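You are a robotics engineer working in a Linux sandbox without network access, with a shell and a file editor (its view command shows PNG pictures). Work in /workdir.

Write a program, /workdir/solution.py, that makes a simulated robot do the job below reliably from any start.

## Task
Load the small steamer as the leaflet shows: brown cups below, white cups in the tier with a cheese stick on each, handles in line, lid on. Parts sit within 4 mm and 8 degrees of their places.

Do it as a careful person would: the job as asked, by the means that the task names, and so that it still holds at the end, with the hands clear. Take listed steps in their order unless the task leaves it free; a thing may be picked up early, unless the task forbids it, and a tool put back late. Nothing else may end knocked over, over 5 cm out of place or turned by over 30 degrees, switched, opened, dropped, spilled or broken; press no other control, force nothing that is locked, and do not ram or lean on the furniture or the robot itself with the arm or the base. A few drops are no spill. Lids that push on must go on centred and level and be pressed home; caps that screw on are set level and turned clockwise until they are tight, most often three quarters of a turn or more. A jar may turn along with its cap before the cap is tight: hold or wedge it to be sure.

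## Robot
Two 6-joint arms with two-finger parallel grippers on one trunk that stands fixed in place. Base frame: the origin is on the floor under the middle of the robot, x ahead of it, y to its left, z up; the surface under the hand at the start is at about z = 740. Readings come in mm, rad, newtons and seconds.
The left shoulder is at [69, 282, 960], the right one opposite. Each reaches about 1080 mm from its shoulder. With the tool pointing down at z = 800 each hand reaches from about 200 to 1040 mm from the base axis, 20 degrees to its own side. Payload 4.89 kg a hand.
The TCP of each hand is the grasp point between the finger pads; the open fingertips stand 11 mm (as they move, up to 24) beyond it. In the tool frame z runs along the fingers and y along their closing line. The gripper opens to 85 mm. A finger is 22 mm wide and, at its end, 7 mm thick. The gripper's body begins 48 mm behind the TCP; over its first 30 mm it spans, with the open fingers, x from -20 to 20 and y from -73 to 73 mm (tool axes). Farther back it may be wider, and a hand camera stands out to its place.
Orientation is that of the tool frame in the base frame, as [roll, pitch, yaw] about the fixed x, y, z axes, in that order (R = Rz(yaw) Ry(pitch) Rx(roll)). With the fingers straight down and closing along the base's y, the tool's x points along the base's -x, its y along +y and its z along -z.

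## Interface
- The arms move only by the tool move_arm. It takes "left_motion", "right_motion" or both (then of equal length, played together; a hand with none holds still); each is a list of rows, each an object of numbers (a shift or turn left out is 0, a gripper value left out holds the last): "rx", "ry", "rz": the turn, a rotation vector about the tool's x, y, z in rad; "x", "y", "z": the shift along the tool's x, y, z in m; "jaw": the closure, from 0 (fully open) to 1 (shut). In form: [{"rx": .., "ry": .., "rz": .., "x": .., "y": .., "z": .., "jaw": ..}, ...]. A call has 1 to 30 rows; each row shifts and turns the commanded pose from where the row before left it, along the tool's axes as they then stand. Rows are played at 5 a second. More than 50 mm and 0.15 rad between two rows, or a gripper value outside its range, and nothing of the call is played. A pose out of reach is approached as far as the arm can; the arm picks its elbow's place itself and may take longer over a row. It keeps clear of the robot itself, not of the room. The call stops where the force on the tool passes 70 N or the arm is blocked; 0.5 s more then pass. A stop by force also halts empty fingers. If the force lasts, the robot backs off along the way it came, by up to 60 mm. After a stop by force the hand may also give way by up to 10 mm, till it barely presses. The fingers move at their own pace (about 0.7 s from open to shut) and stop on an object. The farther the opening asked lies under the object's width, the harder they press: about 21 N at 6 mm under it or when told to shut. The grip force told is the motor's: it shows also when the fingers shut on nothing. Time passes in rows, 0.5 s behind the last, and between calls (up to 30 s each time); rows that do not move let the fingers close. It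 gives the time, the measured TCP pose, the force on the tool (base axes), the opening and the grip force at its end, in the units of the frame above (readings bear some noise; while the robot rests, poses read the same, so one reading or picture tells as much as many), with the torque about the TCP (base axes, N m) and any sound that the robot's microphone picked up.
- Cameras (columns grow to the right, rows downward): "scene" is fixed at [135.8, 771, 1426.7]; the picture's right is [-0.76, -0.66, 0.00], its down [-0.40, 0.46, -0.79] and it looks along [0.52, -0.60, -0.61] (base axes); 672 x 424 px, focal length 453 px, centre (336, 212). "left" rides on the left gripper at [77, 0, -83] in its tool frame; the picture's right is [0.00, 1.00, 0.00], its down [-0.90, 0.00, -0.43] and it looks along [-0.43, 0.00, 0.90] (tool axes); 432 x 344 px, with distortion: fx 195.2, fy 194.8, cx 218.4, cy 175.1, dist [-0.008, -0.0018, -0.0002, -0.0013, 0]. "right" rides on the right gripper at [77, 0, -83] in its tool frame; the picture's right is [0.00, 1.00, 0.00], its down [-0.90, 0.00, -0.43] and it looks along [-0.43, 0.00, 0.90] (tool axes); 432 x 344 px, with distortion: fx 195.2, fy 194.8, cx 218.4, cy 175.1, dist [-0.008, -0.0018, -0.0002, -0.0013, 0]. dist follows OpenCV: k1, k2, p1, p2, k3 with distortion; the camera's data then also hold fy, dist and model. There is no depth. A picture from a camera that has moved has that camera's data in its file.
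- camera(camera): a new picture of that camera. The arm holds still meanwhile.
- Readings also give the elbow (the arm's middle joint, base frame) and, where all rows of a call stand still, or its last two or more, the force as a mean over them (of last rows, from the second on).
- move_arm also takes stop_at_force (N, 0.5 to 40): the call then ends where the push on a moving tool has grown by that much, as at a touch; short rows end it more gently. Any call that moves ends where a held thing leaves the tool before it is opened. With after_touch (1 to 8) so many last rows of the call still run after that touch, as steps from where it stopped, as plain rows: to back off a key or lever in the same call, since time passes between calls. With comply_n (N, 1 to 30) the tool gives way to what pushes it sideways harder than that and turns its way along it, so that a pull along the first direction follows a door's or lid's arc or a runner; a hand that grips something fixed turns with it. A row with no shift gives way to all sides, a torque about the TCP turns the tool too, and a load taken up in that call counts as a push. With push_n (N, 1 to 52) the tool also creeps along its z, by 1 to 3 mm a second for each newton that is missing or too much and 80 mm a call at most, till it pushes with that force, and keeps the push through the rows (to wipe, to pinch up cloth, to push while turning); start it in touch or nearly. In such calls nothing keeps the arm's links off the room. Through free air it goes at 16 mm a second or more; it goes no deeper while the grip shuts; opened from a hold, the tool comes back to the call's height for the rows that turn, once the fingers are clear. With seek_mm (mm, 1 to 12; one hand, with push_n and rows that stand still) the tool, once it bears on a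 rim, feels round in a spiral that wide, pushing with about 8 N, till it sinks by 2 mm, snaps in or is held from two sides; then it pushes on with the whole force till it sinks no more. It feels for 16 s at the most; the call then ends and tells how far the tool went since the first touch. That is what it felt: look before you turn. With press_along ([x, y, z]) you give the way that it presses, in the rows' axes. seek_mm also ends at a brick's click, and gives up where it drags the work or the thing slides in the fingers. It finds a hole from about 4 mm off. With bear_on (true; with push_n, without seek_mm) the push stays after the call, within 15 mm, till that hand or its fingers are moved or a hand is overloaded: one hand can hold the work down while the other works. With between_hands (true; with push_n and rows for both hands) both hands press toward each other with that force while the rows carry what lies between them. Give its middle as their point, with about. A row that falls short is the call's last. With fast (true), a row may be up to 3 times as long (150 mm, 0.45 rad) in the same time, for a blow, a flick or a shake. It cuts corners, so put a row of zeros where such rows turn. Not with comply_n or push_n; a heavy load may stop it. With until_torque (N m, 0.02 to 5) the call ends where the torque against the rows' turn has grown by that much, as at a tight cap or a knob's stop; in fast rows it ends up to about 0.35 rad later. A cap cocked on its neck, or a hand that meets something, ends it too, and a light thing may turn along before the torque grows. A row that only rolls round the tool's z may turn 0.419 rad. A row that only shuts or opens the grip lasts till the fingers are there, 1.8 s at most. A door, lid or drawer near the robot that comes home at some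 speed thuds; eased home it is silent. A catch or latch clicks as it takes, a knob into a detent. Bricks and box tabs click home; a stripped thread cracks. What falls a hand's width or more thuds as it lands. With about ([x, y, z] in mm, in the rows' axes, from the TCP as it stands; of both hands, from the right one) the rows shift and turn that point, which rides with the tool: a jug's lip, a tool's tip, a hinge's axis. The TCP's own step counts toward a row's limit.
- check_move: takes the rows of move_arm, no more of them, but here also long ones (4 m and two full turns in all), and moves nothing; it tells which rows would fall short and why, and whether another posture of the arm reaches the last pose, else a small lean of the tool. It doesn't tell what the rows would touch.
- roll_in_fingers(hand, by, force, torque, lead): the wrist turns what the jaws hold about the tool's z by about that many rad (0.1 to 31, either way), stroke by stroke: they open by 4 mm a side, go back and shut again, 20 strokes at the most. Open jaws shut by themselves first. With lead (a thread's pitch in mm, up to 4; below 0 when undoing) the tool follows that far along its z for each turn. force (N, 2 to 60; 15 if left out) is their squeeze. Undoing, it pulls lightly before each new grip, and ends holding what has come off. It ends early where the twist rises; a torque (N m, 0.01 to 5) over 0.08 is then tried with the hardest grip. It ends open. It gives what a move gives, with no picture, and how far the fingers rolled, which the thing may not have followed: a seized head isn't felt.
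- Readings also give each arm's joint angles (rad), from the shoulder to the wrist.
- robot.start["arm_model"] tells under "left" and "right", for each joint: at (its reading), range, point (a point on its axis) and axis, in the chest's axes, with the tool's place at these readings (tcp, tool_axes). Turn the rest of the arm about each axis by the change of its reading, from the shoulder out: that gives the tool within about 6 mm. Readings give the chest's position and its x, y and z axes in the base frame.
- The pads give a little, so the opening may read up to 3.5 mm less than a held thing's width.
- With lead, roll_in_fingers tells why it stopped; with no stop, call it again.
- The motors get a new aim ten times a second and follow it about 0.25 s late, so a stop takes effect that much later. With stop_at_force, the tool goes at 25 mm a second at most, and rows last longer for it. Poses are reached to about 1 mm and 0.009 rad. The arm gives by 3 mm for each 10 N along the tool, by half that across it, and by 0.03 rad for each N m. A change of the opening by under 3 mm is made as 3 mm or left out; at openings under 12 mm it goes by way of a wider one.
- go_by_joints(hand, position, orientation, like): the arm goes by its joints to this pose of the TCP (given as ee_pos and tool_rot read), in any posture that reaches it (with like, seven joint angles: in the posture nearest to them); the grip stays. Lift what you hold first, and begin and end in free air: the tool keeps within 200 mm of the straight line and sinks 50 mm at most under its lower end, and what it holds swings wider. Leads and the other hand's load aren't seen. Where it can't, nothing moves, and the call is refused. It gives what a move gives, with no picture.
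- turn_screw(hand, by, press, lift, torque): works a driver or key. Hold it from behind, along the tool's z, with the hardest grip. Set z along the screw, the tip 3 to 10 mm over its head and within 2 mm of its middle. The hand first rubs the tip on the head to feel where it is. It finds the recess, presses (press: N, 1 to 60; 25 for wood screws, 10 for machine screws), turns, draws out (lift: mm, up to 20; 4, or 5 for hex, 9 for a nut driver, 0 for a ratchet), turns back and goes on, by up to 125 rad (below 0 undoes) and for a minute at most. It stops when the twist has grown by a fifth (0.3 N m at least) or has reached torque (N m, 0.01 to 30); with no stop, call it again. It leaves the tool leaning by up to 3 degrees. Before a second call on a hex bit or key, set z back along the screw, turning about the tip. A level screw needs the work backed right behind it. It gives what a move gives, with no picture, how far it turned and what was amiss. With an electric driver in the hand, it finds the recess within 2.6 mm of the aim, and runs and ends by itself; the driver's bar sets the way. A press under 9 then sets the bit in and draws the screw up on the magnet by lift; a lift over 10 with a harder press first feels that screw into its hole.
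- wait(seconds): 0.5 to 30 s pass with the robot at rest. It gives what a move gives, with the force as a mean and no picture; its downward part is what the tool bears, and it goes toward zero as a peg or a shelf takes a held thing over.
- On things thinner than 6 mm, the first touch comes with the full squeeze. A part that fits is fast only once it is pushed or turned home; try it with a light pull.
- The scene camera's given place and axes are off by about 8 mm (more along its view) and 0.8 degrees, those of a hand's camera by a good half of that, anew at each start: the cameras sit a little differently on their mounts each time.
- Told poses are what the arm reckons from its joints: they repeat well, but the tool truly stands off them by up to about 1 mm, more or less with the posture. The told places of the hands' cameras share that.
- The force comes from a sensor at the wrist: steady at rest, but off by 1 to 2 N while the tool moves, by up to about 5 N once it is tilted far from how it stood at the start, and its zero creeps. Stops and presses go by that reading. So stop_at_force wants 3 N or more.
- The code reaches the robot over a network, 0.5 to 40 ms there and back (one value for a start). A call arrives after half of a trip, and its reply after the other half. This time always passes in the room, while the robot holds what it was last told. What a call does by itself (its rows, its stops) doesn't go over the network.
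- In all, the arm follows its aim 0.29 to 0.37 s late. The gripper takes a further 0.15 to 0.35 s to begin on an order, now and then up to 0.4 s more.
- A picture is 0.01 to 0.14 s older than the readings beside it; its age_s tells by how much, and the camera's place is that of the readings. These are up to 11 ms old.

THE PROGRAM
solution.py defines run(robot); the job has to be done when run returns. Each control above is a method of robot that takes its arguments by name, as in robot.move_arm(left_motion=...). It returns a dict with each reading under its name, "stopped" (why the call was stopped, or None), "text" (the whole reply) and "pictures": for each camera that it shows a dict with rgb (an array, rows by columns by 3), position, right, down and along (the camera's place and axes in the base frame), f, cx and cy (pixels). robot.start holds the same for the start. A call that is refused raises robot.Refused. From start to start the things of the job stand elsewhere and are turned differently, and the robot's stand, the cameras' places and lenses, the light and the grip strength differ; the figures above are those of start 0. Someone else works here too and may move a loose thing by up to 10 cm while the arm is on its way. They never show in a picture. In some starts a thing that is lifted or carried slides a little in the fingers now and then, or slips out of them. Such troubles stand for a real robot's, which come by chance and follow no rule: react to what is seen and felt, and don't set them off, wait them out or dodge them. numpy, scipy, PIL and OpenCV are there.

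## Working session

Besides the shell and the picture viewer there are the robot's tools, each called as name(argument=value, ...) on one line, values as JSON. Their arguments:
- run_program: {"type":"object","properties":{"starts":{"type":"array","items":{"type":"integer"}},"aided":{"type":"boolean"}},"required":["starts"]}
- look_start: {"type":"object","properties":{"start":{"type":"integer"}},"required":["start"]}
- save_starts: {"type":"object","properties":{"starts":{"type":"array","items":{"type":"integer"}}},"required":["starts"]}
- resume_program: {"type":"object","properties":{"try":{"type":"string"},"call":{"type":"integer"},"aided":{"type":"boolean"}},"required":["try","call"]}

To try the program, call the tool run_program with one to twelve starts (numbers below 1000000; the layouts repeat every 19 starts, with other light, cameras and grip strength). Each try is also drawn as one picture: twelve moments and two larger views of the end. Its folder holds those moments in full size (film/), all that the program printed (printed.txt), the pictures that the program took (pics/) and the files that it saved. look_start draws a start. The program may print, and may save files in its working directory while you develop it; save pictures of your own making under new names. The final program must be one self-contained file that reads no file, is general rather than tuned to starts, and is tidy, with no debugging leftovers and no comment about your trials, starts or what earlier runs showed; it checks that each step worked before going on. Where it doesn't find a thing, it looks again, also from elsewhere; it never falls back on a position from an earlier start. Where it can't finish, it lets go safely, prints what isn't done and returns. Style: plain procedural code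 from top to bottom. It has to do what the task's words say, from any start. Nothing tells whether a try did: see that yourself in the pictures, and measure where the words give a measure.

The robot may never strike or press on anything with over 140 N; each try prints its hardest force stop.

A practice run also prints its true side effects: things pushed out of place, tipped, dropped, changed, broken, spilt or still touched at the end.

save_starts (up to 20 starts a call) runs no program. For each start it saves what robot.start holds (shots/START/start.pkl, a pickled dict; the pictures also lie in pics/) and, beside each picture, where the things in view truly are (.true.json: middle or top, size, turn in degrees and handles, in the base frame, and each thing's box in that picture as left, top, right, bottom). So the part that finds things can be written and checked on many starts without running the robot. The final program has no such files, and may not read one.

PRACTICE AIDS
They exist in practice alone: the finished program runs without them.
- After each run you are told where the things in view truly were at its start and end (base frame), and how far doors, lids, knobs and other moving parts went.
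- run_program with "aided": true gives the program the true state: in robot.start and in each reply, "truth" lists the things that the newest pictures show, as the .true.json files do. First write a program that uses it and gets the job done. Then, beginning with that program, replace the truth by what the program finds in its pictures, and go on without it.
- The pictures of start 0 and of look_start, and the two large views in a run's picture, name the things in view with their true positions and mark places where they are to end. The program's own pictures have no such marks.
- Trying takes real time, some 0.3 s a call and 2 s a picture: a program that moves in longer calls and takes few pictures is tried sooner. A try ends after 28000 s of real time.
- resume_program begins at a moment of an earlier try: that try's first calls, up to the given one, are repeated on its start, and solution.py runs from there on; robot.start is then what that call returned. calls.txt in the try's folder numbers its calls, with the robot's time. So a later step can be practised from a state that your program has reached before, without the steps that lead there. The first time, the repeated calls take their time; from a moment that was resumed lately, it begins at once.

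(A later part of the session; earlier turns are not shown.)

```bash
cd /workdir && wc -l src/*.py dev/wrap.py && cat src/a_head.py src/b_cam.py
```

```text
  351 src/a_head.py
  241 src/b_cam.py
  338 src/c_see.py
  114 src/d_plan.py
  193 src/e_track.py
  331 src/f_job.py
  120 dev/wrap.py
 1688 total
"""Load the small steamer in the leaflet's order.

Six brown cups go into the rings of the pot, the tier goes on with its handles in line, six white cups go into
its rings, a cheese stick is laid on each of them along the circle of cups, and the lid goes on.

Lengths are in mm and angles in degrees. A thing is a dict of its kind, its origin p and its axes R. The origin
is the middle of its foot, or for the pot and the tier the middle of the perforated plate.
"""
from types import SimpleNamespace

import cv2
import numpy as np
from scipy.optimize import least_squares
from scipy.spatial.transform import Rotation

HANDS = ("left", "right")
X, Y, Z = np.eye(3)

# The robot.
ARM_REACH = 808.0
ARM_OFFSET = {"left": -134.0, "right": 134.0}
WRIST_LINK, WRIST_TO_TCP = 100.0, 242.0
ROLL_LIMIT, APART = 171.0, 210.0
FULL_OPENING = 85.0

# The things.
BIG, CUPS = ("pot", "tier", "lid"), ("brown cup", "white cup")
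SMALL = (*CUPS, "stick")
TABLE_Z = 740.0
BOARD_HALF, BOARD_THICKNESS = np.array([198.5, 460.0]), 12.0
LEAFLET_HEIGHT = 290.0
PLATE_HEIGHT = {"pot": 69.6, "tier": 3.6}
RIM_OVER_PLATE = {"pot": 55.4, "tier": 62.4}
TIER_OVER_POT = 49.0
RIM_RADIUS, HANDLE_RADIUS, SEAT_RADIUS = 110.5, 142.0, 60.0
CUP_HEIGHT, CUP_RIM, CUP_MOUTH, CUP_FOOT, BATTER_HEIGHT = 30.0, 24.3, 22.1, 18.5, 25.0
CUP_LYING_TILT = 81.0
STICK_SIZE, STICK_BEVEL = np.array([13.0, 24.0, 11.0]), 0.35
LID_RADIUS, LID_SKIRT, LID_HEIGHT = 111.0, 10.0, 109.0
LID_CIRCLES = ((LID_RADIUS, 11.5), (80.5, 51.5), (53.0, 69.5))
KNOB_RADIUS, KNOB_MIDDLE = 16.5, 101.0

# How high the hand waits over a thing, and the room between it and each open finger: ample, and least.
HOVER = {"brown cup": 80.0, "white cup": 85.0, "stick": 60.0, "tier": 45.0, "lid": 35.0}
PLAY = {"brown cup": (9, 3), "white cup": (9, 3), "stick": (7, 3), "tier": (11, 8), "lid": (14, 10)}

# How far a held thing may be shifted along and turned about the tool's axes: as it is gripped, and after a slide.
STEADY = (0.6, 0.4, 0.6, 0.7, 0.7, 0)
SLIDE = {"brown cup": (2, 0.5, 2.5, 5, 5, 0), "white cup": (2, 0.5, 2.5, 5, 5, 0), "lid": (2, 0.5, 2, 3, 4, 0)}

state = SimpleNamespace()


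class Trouble(Exception):
    """A step did not work out."""


# ---------------------------------------------------------------- geometry

def turn(axis, degrees):
    """Rotation matrix, or a stack of them, about a unit axis."""
    return Rotation.from_rotvec(np.multiply.outer(np.radians(degrees), axis)).as_matrix()


def circle(radius, degrees, z=0.0):
    a = np.radians(degrees)
    return np.stack(np.broadcast_arrays(radius * np.cos(a), radius * np.sin(a), z), -1)


def heading(v):
    return np.degrees(np.arctan2(v[..., 1], v[..., 0]))


def wrap(degrees, period=360.0):
    return (degrees + period / 2) % period - period / 2


def length(v):
    return np.linalg.norm(v, axis=-1)


def gap(a, b):
    """Distance as seen from above."""
    return length(np.asarray(a)[..., :2] - np.asarray(b)[..., :2])


def swing(a, b):
    """Rotation vector that takes the unit vector a to b by the shortest way."""
    axis = np.cross(a, b)
    return axis * np.arctan2(length(axis), a @ b) / max(length(axis), 1e-9)


def placed(points, p, R):
    """Points of a body at one pose, or at a stack of poses."""
    return np.asarray(p)[..., None, :] + points @ np.swapaxes(R, -1, -2)


def thing(kind, p, R):
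    return {"kind": kind, "p": np.array(p, float), "R": np.array(R, float)}


def known(*kinds):
    return [item for item in state.things if item["kind"] in kinds]


def among(item, items):
    return any(item is each for each in items)


def yaw_of(item):
    return heading(item["R"][:, 0])


def tilt_of(item):
    return np.degrees(np.arccos(np.clip(item["R"][2, 2], -1, 1)))


def pointing_down(yaw, tilt):
    """Tool axes with a level closing line; a positive tilt lowers the camera."""
    return turn(Z, yaw) @ turn(Y, -np.asarray(tilt)) @ np.diag([-1.0, 1.0, -1.0])


def board_distance(points):
    """Distance outside the board's outline as seen from above; negative within it."""
    local = (np.asarray(points) - state.board["p"]) @ state.board["R"]
    return (abs(local[..., :2]) - BOARD_HALF).max(-1)


def leaflet_distance(points):
    """Distance in front of the plane in which the leaflet leans behind the board."""
    local = (np.asarray(points) - state.board["p"]) @ state.board["R"]
    return BOARD_HALF[0] + 30 + 0.25 * local[..., 2] - local[..., 0]


# ---------------------------------------------------------------- reach and clearance

def arm_posture(hand, p, R):
    """How far the arm is stretched, its wrist roll and where its wrist joints are, for tool poses."""
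    wrist = p - WRIST_TO_TCP * R[..., 2]
    out = wrist - state.shoulder[hand]
    plane = heading(out) - np.degrees(np.arcsin(np.clip(ARM_OFFSET[hand] / length(out[..., :2]), -1, 1)))
    across = circle(1.0, plane + 90)
    link = np.cross(R[..., 2], across)
    link /= length(link)[..., None]
    inner = wrist - WRIST_LINK * link
    forearm_end = inner - ARM_OFFSET[hand] * across
    roll = np.degrees(np.arctan2((link * R[..., 1]).sum(-1), -(link * R[..., 0]).sum(-1)))
    return length(forearm_end - state.shoulder[hand]), roll, np.stack([inner, forearm_end], -2)


def other_hand(hand):
    return HANDS[1 - HANDS.index(hand)]


def parking(hand):
    return state.shoulder[hand] + [340, -ARM_OFFSET[hand] * 0.6, 110]


def reachable(hand, p, R, spare=0.0):
    """Which tool poses the arm can take, well away from the other, parked hand."""
    stretch, roll, joints = arm_posture(hand, p, R)
    away = np.minimum(gap(joints, parking(other_hand(hand))).min(-1), gap(p - WRIST_TO_TCP * R[..., 2], parking(other_hand(hand))))
    return (stretch < ARM_REACH - spare) & (stretch > 220) & (abs(roll) < ROLL_LIMIT - spare / 2) & (away > APART + spare)


def fingertip(opening):
    """How far the fingertips stand beyond the TCP; the fingers' links carry them forward as they close."""
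    return 11 + 0.92 * (np.sqrt(57.15 ** 2 - (opening / 2 - 4.9) ** 2) - 43)


def hand_balls(opening):
    """The hand as balls (x, y, z, radius) in the tool frame."""
    tip, half = fingertip(opening), opening / 2
    bend = np.arccos((half - 4.9) / 57.15) - 0.853
    knuckle = np.array([30.6 + 31.8 * np.cos(bend - 0.13), -83.4 + 31.8 * np.sin(bend - 0.13)])
    joint = np.array([half + 25, tip - 51])
    finger = [(x, half + 6, tip - 1, 1) for x in (-10, -5, 0, 5, 10)]
    for back in range(7, 38, 6):
        finger += [(x, half + out, tip - back, 1) for x, out in ((-10, 6), (-6, 13), (0, 13), (6, 13), (10, 6))]
    for a, b, x, radius in (((half + 8, tip - 45), joint, 7.5, 7.5), (joint, knuckle, 7.5, 7.5),
                            ((half + 8, tip - 45), (13, -77), 12.5, 6)):
        finger += [(side * x, y, z, radius) for y, z in np.linspace(a, b, 5) for side in (-1, 1)]
    body = [(0, 0, -98, 38), (0, 0, -130, 40), (0, 0, -165, 42), (0, 0, -205, 50), (0, 0, -242, 60),
            (82, 0, -94, 22), (58, 0, -112, 12), (-46, 0, -103, 25)]
    return np.vstack([finger, np.array(finger) * [1, -1, 1, 1], body])


def outline(item):
    """A thing as upright rings (x, y, radius, half width, top); a ring of radius 0 is a solid post."""
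    kind, p, R = item["kind"], item["p"], item["R"]
    x, y, z = p
    if kind in RIM_OVER_PLATE:
        top = z + RIM_OVER_PLATE[kind]
        handles = [(side * r, t, 0) for side in (-1, 1) for r in (122, HANDLE_RADIUS) for t in (-26, -9, 9, 26)]
        return ([(x, y, RIM_RADIUS - 1.8, 1.8, top), (x, y, 0, RIM_RADIUS, z + 3)]
                + [(*h[:2], 0, 10, top - 4) for h in placed(np.array(handles), p, R)])
    if kind == "lid":
        steps = ((LID_RADIUS, 30), (100, 48), (82, 64), (58, 77), (30, 81), (KNOB_RADIUS, LID_HEIGHT))
        return [(x, y, 0, radius, z + top) for radius, top in steps]
    if kind == "stick":
        return [(*q[:2], 0, 8, q[2] + 6) for q in placed(np.array([[0, -6, 5.5], [0, 6, 5.5]]), p, R)]
    middle = p + R[:, 2] * CUP_HEIGHT / 2
    lean = np.sin(np.radians(tilt_of(item)))
    return [(*middle[:2], 0, CUP_RIM + 4 * lean, middle[2] + CUP_HEIGHT / 2 + 12 * lean)]


def obstacles(without=()):
    rings = [(0, 0, 0, 1e5, state.table)]
    for item in state.things:
        if not among(item, without):
            rings += outline(item)
    return np.array(rings, float)


def balls_at(hand, p, R, balls):
    """Middles and radii of the hand's balls and of the wrist joints at a stack of tool poses."""
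    centres = np.concatenate([placed(balls[:, :3], p, R), arm_posture(hand, p, R)[2]], -2)
    return centres, np.append(balls[:, 3], [62, 62])


def beside(centres, rings):
    """Distance of each point from each ring as seen from above."""
    away = np.hypot(centres[..., 0, None] - rings[:, 0], centres[..., 1, None] - rings[:, 1])
    return abs(away - rings[:, 2]) - rings[:, 3]


def clearance(hand, p, R, opening, rings):
    """Room from the hand to each ring, the board and the leaflet, at a stack of tool poses and on the way down."""
    centres, radii = balls_at(hand, p, R, hand_balls(opening))
    side = np.concatenate([beside(centres, rings), np.stack([board_distance(centres), leaflet_distance(centres)], -1)], -1)
    over = centres[..., 2, None] - np.append(rings[:, 4], [state.board["p"][2], state.table + LEAFLET_HEIGHT])
    room = np.where((side > 0) & (over > 0), np.hypot(side, over), np.maximum(side, over))
    return (room - radii[:, None]).min(-2)


# ---------------------------------------------------------------- moving

def tool_pose(hand):
    axes = Rotation.from_euler("xyz", state.reading[hand + "_tool_rot"]).as_matrix()
    return np.array(state.reading[hand + "_ee_pos"], float), axes


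def opening_of(hand):
    return state.reading[hand + "_opening"]


def grip_of(hand):
    return state.reading[hand + "_grip_force"]


def move_through(hand, poses, step=45.0, opening=None, **options):
    """Move along straight lines through the poses. Returns why the robot stopped early, or None."""
    p, R = tool_pose(hand)
    rows = []
    for to_p, to_R in poses:
        twist = Rotation.from_matrix(R.T @ to_R).as_rotvec()
        count = int(max(length(to_p - p) / step, length(twist) / 0.145)) + 1
        for _ in range(count):
            shift = R.T @ (to_p - p) / count / 1000
            rows.append(dict(zip(("x", "y", "z", "rx", "ry", "rz"), map(float, [*shift, *twist / count]))))
            R = R @ Rotation.from_rotvec(twist / count).as_matrix()
        p = to_p
    if opening is not None:
        rows[0]["jaw"] = float(np.clip(1 - opening / FULL_OPENING, 0, 1))
    for first in range(0, len(rows), 30):
        state.reading = state.robot.move_arm(**{hand + "_motion": rows[first:first + 30]}, **options)
        if state.reading["stopped"]:
            return state.reading["stopped"]
    return None


def set_opening(hand, opening):
    row = {"jaw": float(np.clip(1 - opening / FULL_OPENING, 0, 1))}
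    state.reading = state.robot.move_arm(**{hand + "_motion": [row]})
    if abs(opening_of(hand) - opening) > 2.5 and grip_of(hand) < 10:
        state.reading = state.robot.wait(seconds=1)


def lower(hand, p, R, enough, step=45.0):
    """Go down to a pose or a light touch; a touch above the height that is enough has to come twice to count."""
    for _ in range(4):
        before = tool_pose(hand)[0][2]
        stopped = move_through(hand, [(p, R)], step, stop_at_force=3 if step < 5 else 4)
        height = tool_pose(hand)[0][2]
        if not stopped or height < enough or height > before - 1.5:
            return height
    return height


def route(hand, start, goal, balls, rings, axis):
    """Poses that lead from start to goal above everything, or None.

    The hand twists about the given axis, which rides with it, so that a load that is upright stays so. If the
    straight way is out of reach, the hand comes in toward its shoulder and twists there.
    """
    (p0, R0), (p1, R1) = start, goal
    lean = swing(axis, R1 @ R0.T @ axis)
    rest = Rotation.from_rotvec(lean).inv() * Rotation.from_matrix(R1 @ R0.T)
    short = np.degrees(rest.as_rotvec() @ axis)
    inward = circle(1.0, heading(state.shoulder[hand] - (p0 + p1) / 2))
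    floor = state.board["p"][2] + (LID_HEIGHT + 15 if gap(p0, p1) > 60 else 0)
    for bulge, midway in ((0, 0), (50, 0), (100, 0), (100, 1), (170, 1), (250, 1), (340, 1)):
        for twist in (short, short - np.copysign(360, short)):
            steps = int(max((gap(p0, p1) + 3 * bulge) / 35, (abs(twist) + np.degrees(length(lean))) / 8)) + 2
            s = np.linspace(0, 1, steps + 8 * midway)
            turned = np.interp(s, [0, 0.25, 0.75, 1], [0, 0.08, 0.92, 1]) if midway else s
            R = Rotation.from_rotvec(np.outer(turned, lean)).as_matrix() @ turn(axis, turned * twist) @ R0
            p = p0 + np.outer(s, p1 - p0) + np.outer(np.minimum(1.4 * np.sin(np.pi * s), 1) * bulge, inward)
            centres, radii = balls_at(hand, p, R, balls)
            near = beside(centres, rings) < radii[:, None] + 25
            tops = np.maximum(np.where(near, rings[:, 4] + 15, 0).max(-1), floor)
            needed = p[:, 2] + (tops + radii - centres[..., 2]).max(-1)
            needed = np.max([needed, np.append(needed[1:], 0), np.append(0, needed[:-1])], 0)
            p[:, 2] = np.maximum(p[:, 2], needed)
            roll = arm_posture(hand, p, R)[1]
            if reachable(hand, p, R)[1:].all() and abs(np.diff(roll)).max() < 90:
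                return list(zip(p, R))
    return None


def travel(hand, p, R, opening=None, load=None):
    """Go up, across and down to a pose; load is the held thing, in the tool frame."""
    start = tool_pose(hand)
    balls = hand_balls(max(opening_of(hand), opening or 0))
    if load:
        balls = np.vstack([balls, load_balls(load)])
    rings = obstacles()
    rings[:, 3] += rings[:, 2]
    rings[:, 2] = 0
    poses = route(hand, start, (p, R), balls, rings, start[1] @ (load["R"][:, 2] if load else Z))
    if poses is None:
        raise Trouble(f"the {hand} hand has no way to {np.round(p)}")
    step = 36.0 if load else 48.0
    stopped = poses[0][0][2] > start[0][2] + 4 and move_through(hand, poses[:1], step)
    stopped = stopped or move_through(hand, poses[1:], step, opening)
    stopped = stopped or poses[-1][0][2] > p[2] + 1 and move_through(hand, [(p, R)], step)
    if stopped or length(tool_pose(hand)[0] - p) > 8:
        raise Trouble(f"the {hand} hand did not get to {np.round(p)}: {stopped}")


def load_balls(load):
    radius = {"tier": HANDLE_RADIUS, "lid": LID_RADIUS, "stick": 10.0}.get(load["kind"], CUP_RIM)
    disc = np.vstack([circle(radius * share, np.arange(0, 360, 20)) for share in (0.5, 1)])
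    return np.column_stack([placed(disc, load["p"], load["R"]), np.full(len(disc), 4.0)])


def park(hand, ahead=0):
    place = parking(hand) + ahead * X
    if length(tool_pose(hand)[0] - place) > 10:
        travel(hand, place, pointing_down(-ARM_OFFSET[hand] / 5, 0), FULL_OPENING)


# ---------------------------------------------------------------- cameras

def told_mount(hand):
    """Place and axes of a hand's camera in the tool frame, as the robot tells them."""
    picture = state.robot.start["pictures"][hand]
    p, R = tool_pose(hand)
    axes = np.column_stack([picture["right"], picture["down"], picture["along"]])
    return R.T @ (picture["position"] - p), Rotation.from_matrix(R.T @ axes).as_matrix()


def snap(hand):
    """A picture with the tool's pose; "log" holds the logarithms of its colours."""
    picture = state.robot.camera(camera=hand)["pictures"][hand]
    p, R = tool_pose(hand)
    return {"hand": hand, "p": p, "R": R, "opening": opening_of(hand), "holes": [],
            "log": np.log(cv2.GaussianBlur(picture["rgb"].astype(np.float32), (0, 0), 0.6) + 8),
            "focal": np.array([picture["f"], picture.get("fy", picture["f"])]),
            "centre": np.array([picture["cx"], picture["cy"]]),
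            "dist": np.array(picture.get("dist", np.zeros(5)), float)}


def camera_pose(shot):
    p, R = state.mount[shot["hand"]]
    return shot["p"] + shot["R"] @ p, shot["R"] @ R


def project(shot, points):
    eye, axes = camera_pose(shot)
    q = (points - eye) @ axes
    depth = np.maximum(q[..., 2], 0.4 * length(q))
    x, y = q[..., 0] / depth, q[..., 1] / depth
    k1, k2, p1, p2, k3 = shot["dist"]
    r2 = x * x + y * y
    radial = 1 + r2 * (k1 + r2 * (k2 + r2 * k3))
    bent = [x * radial + 2 * p1 * x * y + p2 * (r2 + 2 * x * x), y * radial + p1 * (r2 + 2 * y * y) + 2 * p2 * x * y]
    return np.stack(bent, -1) * shot["focal"] + shot["centre"]


def on_level(shot, pixels, z):
    """Where the rays through pixels meet the level z."""
    eye, axes = camera_pose(shot)
    flat = (np.reshape(pixels, (-1, 1, 2)) - shot["centre"]) / shot["focal"]
    flat = cv2.undistortPoints(flat, np.eye(3), shot["dist"]).reshape(-1, 2)
    rays = np.column_stack([flat, np.ones(len(flat))]) @ axes.T
    return eye + rays * (z - eye[2]) / np.minimum(rays[:, 2:], -0.05)


def pixel_values(image, pixels, outside=None):
    """Values of an image at a table of pixels; beyond its edge the edge's values, or outside."""
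    border = cv2.BORDER_REPLICATE if outside is None else cv2.BORDER_CONSTANT
    return cv2.remap(image, pixels.astype(np.float32), None, cv2.INTER_LINEAR, borderMode=border, borderValue=outside)


def sample(shot, image, points, outside=None):
    return pixel_values(image, project(shot, points), outside)


def plane_grid(p, R, half, step):
    u = np.arange(-half, half + step / 2, step)
    return p + u[None, :, None] * R[:, 0] + u[:, None, None] * R[:, 1]


def unhidden(shot):
    """Mask of the pixels that the hand itself does not cover."""
    mask = np.ones(shot["log"].shape[:2], np.float32)
    tip, half = fingertip(shot["opening"]), shot["opening"] / 2
    boxes = [((-21, 21), (-40, 40), (-62, -48))]
    for side in (-1, 1):
        boxes.append(((-12, 12), (side * (half - 1), side * (half + 8)), (tip - 40, tip + 1)))
        boxes.append(((-21, 21), (side * (half - 1), side * (half + 33)), (-62, tip - 35)))
        boxes.append(((-21, 21), (side * 10, side * 72), (-70, tip - 55)))
    for box in boxes:
        corners = placed(np.array(np.meshgrid(*box)).reshape(3, -1).T, shot["p"], shot["R"])
        cv2.fillConvexPoly(mask, cv2.convexHull(project(shot, corners).astype(np.int32)), 0)
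    return mask


def viewpoints(hand, target, distance):
    """Reachable, free tool poses from which the target shows above the fingers, and how steep each view is."""
    eye, axes = state.mount[hand]
    lean, spin = (a.ravel() for a in np.meshgrid(np.arange(-20.0, 51, 5), np.arange(-165.0, 166, 15)))
    out = heading(target - state.shoulder[hand]) - np.degrees(ARM_OFFSET[hand] / gap(target, state.shoulder[hand]))
    R = pointing_down(out, lean) @ turn(Z, spin)
    sight = (R @ axes @ turn(X, 13.0))[..., 2]
    p = target - distance * sight - R @ eye
    good = reachable(hand, p, R, 8) & (sight[:, 2] < -0.6)
    p, R, sight = p[good], R[good], sight[good]
    good = clearance(hand, p, R, FULL_OPENING, obstacles()).min(-1) > 20
    return p[good], R[good], np.degrees(np.arccos(-sight[good, 2]))


def look_at(hand, target, distance, unlike=()):
    """Take a picture of a place from nearly straight above, or with the hand turned and tilted unlike in other shots."""
    park(other_hand(hand))
    p, R, slant = viewpoints(hand, target, distance)
    if len(p) == 0:
        raise Trouble(f"the {hand} hand cannot look at {np.round(target)}")
    cost = slant + 0.06 * abs(arm_posture(hand, p, R)[1] - arm_posture(hand, *tool_pose(hand))[1])
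    if unlike:
        differences = [length((R - shot["R"])[..., 0]) + 2.5 * length((R - shot["R"])[..., 2]) for shot in unlike]
        cost = np.maximum(slant - 28, 0) / 5 - np.min(differences, 0)
    best = np.argmin(cost)
    travel(hand, p[best], R[best], FULL_OPENING)
    return snap(hand)


# ---------------------------------------------------------------- the pot and the tier

SIX = np.arange(0.0, 360, 60)
HOLES = np.vstack([np.zeros(3), circle(20, SIX), circle(94, np.arange(0, 360, 20))]
                  + [np.vstack([seat, seat + circle(12.5, SIX)]) for seat in circle(SEAT_RADIUS, SIX)])


def spot_map(shot, grid, step):
    """How much each point of a grid looks like a hole: a round spot that is darker or redder than the metal."""
    patch = sample(shot, shot["log"], grid)
    spots = 0
    for channel in (-patch[..., 2], patch[..., 0] - patch[..., 2]):
        smooth = cv2.GaussianBlur(channel, (0, 0), 1.9 / step)
        xx, yy, xy = (cv2.Sobel(smooth, -1, *order) / step ** 2 for order in ((2, 0), (0, 2), (1, 1)))
        spots = spots + np.maximum(-(xx + yy) / 2 - np.hypot((xx - yy) / 2, xy), 0)
    return spots * sample(shot, unhidden(shot), grid, 0)


def search_plate(shot, kind, around, half):
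    """Best match of the hole pattern on the level of a point, and its score; the yaw holds up to sixths of a turn."""
    step, size = 1.25, 78
    grid = plane_grid(around, np.eye(3), half + size * step, step)
    spots = cv2.GaussianBlur(np.minimum(spot_map(shot, grid, step) / 0.05, 1), (0, 0), 0.8)
    spots -= cv2.GaussianBlur(spots, (0, 0), 5)
    best = (-np.inf, None)
    for yaw in np.arange(0, 60, 2.0):
        cells = np.round(HOLES @ turn(Z, yaw).T / step).astype(int) + size
        pattern = np.zeros((2 * size + 1, 2 * size + 1), np.float32)
        pattern[cells[:, 1], cells[:, 0]] = 1 / len(HOLES)
        _, score, _, (col, row) = cv2.minMaxLoc(cv2.matchTemplate(spots, pattern, cv2.TM_CCORR))
        if score > best[0]:
            best = (score, thing(kind, grid[row + size, col + size], turn(Z, yaw)))
    return best


def turned_like(match, plate, period):
    """A match with, of the yaws that look alike, the one nearest to the plate's."""
    return dict(match, R=turn(Z, yaw_of(plate) + wrap(yaw_of(match) - yaw_of(plate), period)))


def nearest_plate(shot, plate):
    """The best match of the hole pattern close to a plate's pose."""
    matches = [search_plate(shot, plate["kind"], plate["p"] + dz * Z, 35) for dz in range(-20, 21, 5)]
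    return turned_like(max(matches, key=lambda match: match[0])[1], plate, 60)


def find_holes(shot, plate, within):
    """Numbers and pixels of the holes that show near where the plate's pose puts them."""
    step, half = 0.5, 106
    spots = spot_map(shot, plane_grid(plate["p"], plate["R"], half, step), step)
    reach, offsets = int(within / step), np.arange(-6, 7)
    numbers, found = [], []
    for number, (col, row) in enumerate(np.round((HOLES[:, :2] + half) / step).astype(int)):
        window = spots[row - reach:row + reach + 1, col - reach:col + reach + 1]
        peak = np.array(np.unravel_index(window.argmax(), window.shape)) - reach
        if window.max() > 0.04 and abs(peak).max() < reach:
            row, col = row + peak[0], col + peak[1]
            weight = np.maximum(spots[row - 6:row + 7, col - 6:col + 7] - 0.3 * window.max(), 0)
            middle = np.array([weight.sum(0) @ offsets, weight.sum(1) @ offsets]) / weight.sum() + (col, row)
            numbers.append(number)
            found.append([*(middle * step - half), 0])
    return np.array(numbers, int), project(shot, placed(np.reshape(found, (-1, 3)), plate["p"], plate["R"]))


def shifted(item, change):
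    """A thing moved by (x, y, z) and turned by a rotation vector in degrees; or a stack of such."""
    spin = Rotation.from_rotvec(change[..., 3:], degrees=True).as_matrix()
    return thing(item["kind"], item["p"] + change[..., :3], spin @ item["R"])


def fit_plate(shot, plate, leeway):
    """The plate's pose from its holes, and the numbers of those that agree; leeway holds six spreads."""
    fitted, agreeing = plate, np.array([], int)
    for within in (5.0, 2.5):
        numbers, pixels = find_holes(shot, fitted, within)
        if len(numbers) < 6:
            return plate, numbers[:0]

        def misfit(change):
            moved = shifted(plate, change)
            return np.append(project(shot, placed(HOLES[numbers], moved["p"], moved["R"])) - pixels,
                             0.4 * change / leeway)

        fit = least_squares(misfit, np.zeros(6), loss="soft_l1", f_scale=0.4)
        fitted = shifted(plate, fit.x)
        agreeing = numbers[length(fit.fun[:-6].reshape(-1, 2)) < 0.9]
    return fitted, agreeing


def line_up_with_handles(shots, plate):
    """Of the three ways to read the hole pattern, the one that has dark handles on its x axis."""
    bars = np.array([(side * HANDLE_RADIUS, t, RIM_OVER_PLATE[plate["kind"]] - 11)
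                     for side in (-1, 1) for t in np.linspace(-24, 24, 9)])
    options = turn(Z, SIX[:3]) @ plate["R"]
    darkness = 0
    for shot in shots:
        light = shot["log"].mean(-1)
        on, inside, outside = (placed(bars * [scale, 1, 1], plate["p"], options) for scale in (1, 0.9, 1.1))
        around = np.minimum(sample(shot, light, inside), sample(shot, light, outside))
        seen = np.min([sample(shot, unhidden(shot), points, 0) for points in (on, inside, outside)], 0)
        darkness = darkness + (np.clip(around - sample(shot, light, on), -0.3, 1) * seen).mean(1)
    return thing(plate["kind"], plate["p"], options[np.argmax(darkness)])


def calibrate(hand, pot, attempt):
    """Fit the camera's true mount to views of the pot's plate from several sides; returns the pot's pose."""
    told, shots, sightings = state.mount[hand], [], []
    for number, distance in enumerate((260, 220, 250, 210, 270, 220, 250, 230, 240)):
        shot = look_at(hand, pot["p"] + circle(40, 137 * number + 60 * attempt), distance, shots)
        shots.append(shot)
        plate, agreeing = fit_plate(shot, nearest_plate(shot, pot), np.array([10, 10, 10, 2, 2, 5]))
        if len(agreeing) >= 30:
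            sightings.append((shot, *find_holes(shot, plate, 2.0)))
        if len(sightings) == 6:
            break
    if len(sightings) < 4:
        raise Trouble(f"the {hand} camera does not see the pot's plate well enough")

    def misfit(change):
        state.mount[hand] = (told[0] + change[:3], told[1] @ Rotation.from_rotvec(change[3:6], True).as_matrix())
        moved = shifted(pot, np.array([*change[6:9], 0, 0, change[9]]))
        errors = [project(shot, placed(HOLES[numbers], moved["p"], moved["R"])) - pixels
                  for shot, numbers, pixels in sightings]
        return np.vstack(errors).ravel()

    fit = least_squares(misfit, np.zeros(10), loss="soft_l1", f_scale=0.4)
    rise = state.board["p"][2] + PLATE_HEIGHT["pot"] - pot["p"][2]
    if abs(fit.x[8] - rise) < 3:
        fit = least_squares(lambda change: np.append(misfit(change), 30 * (change[8] - rise)),
                            np.r_[fit.x[:8], rise, fit.x[9]], loss="soft_l1", f_scale=0.4)
    if np.median(abs(misfit(fit.x))) > 0.5:
        state.mount[hand] = told
        raise Trouble(f"the {hand} camera's views of the pot do not agree")
    return line_up_with_handles(shots, shifted(pot, np.array([*fit.x[6:9], 0, 0, fit.x[9]])))
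```

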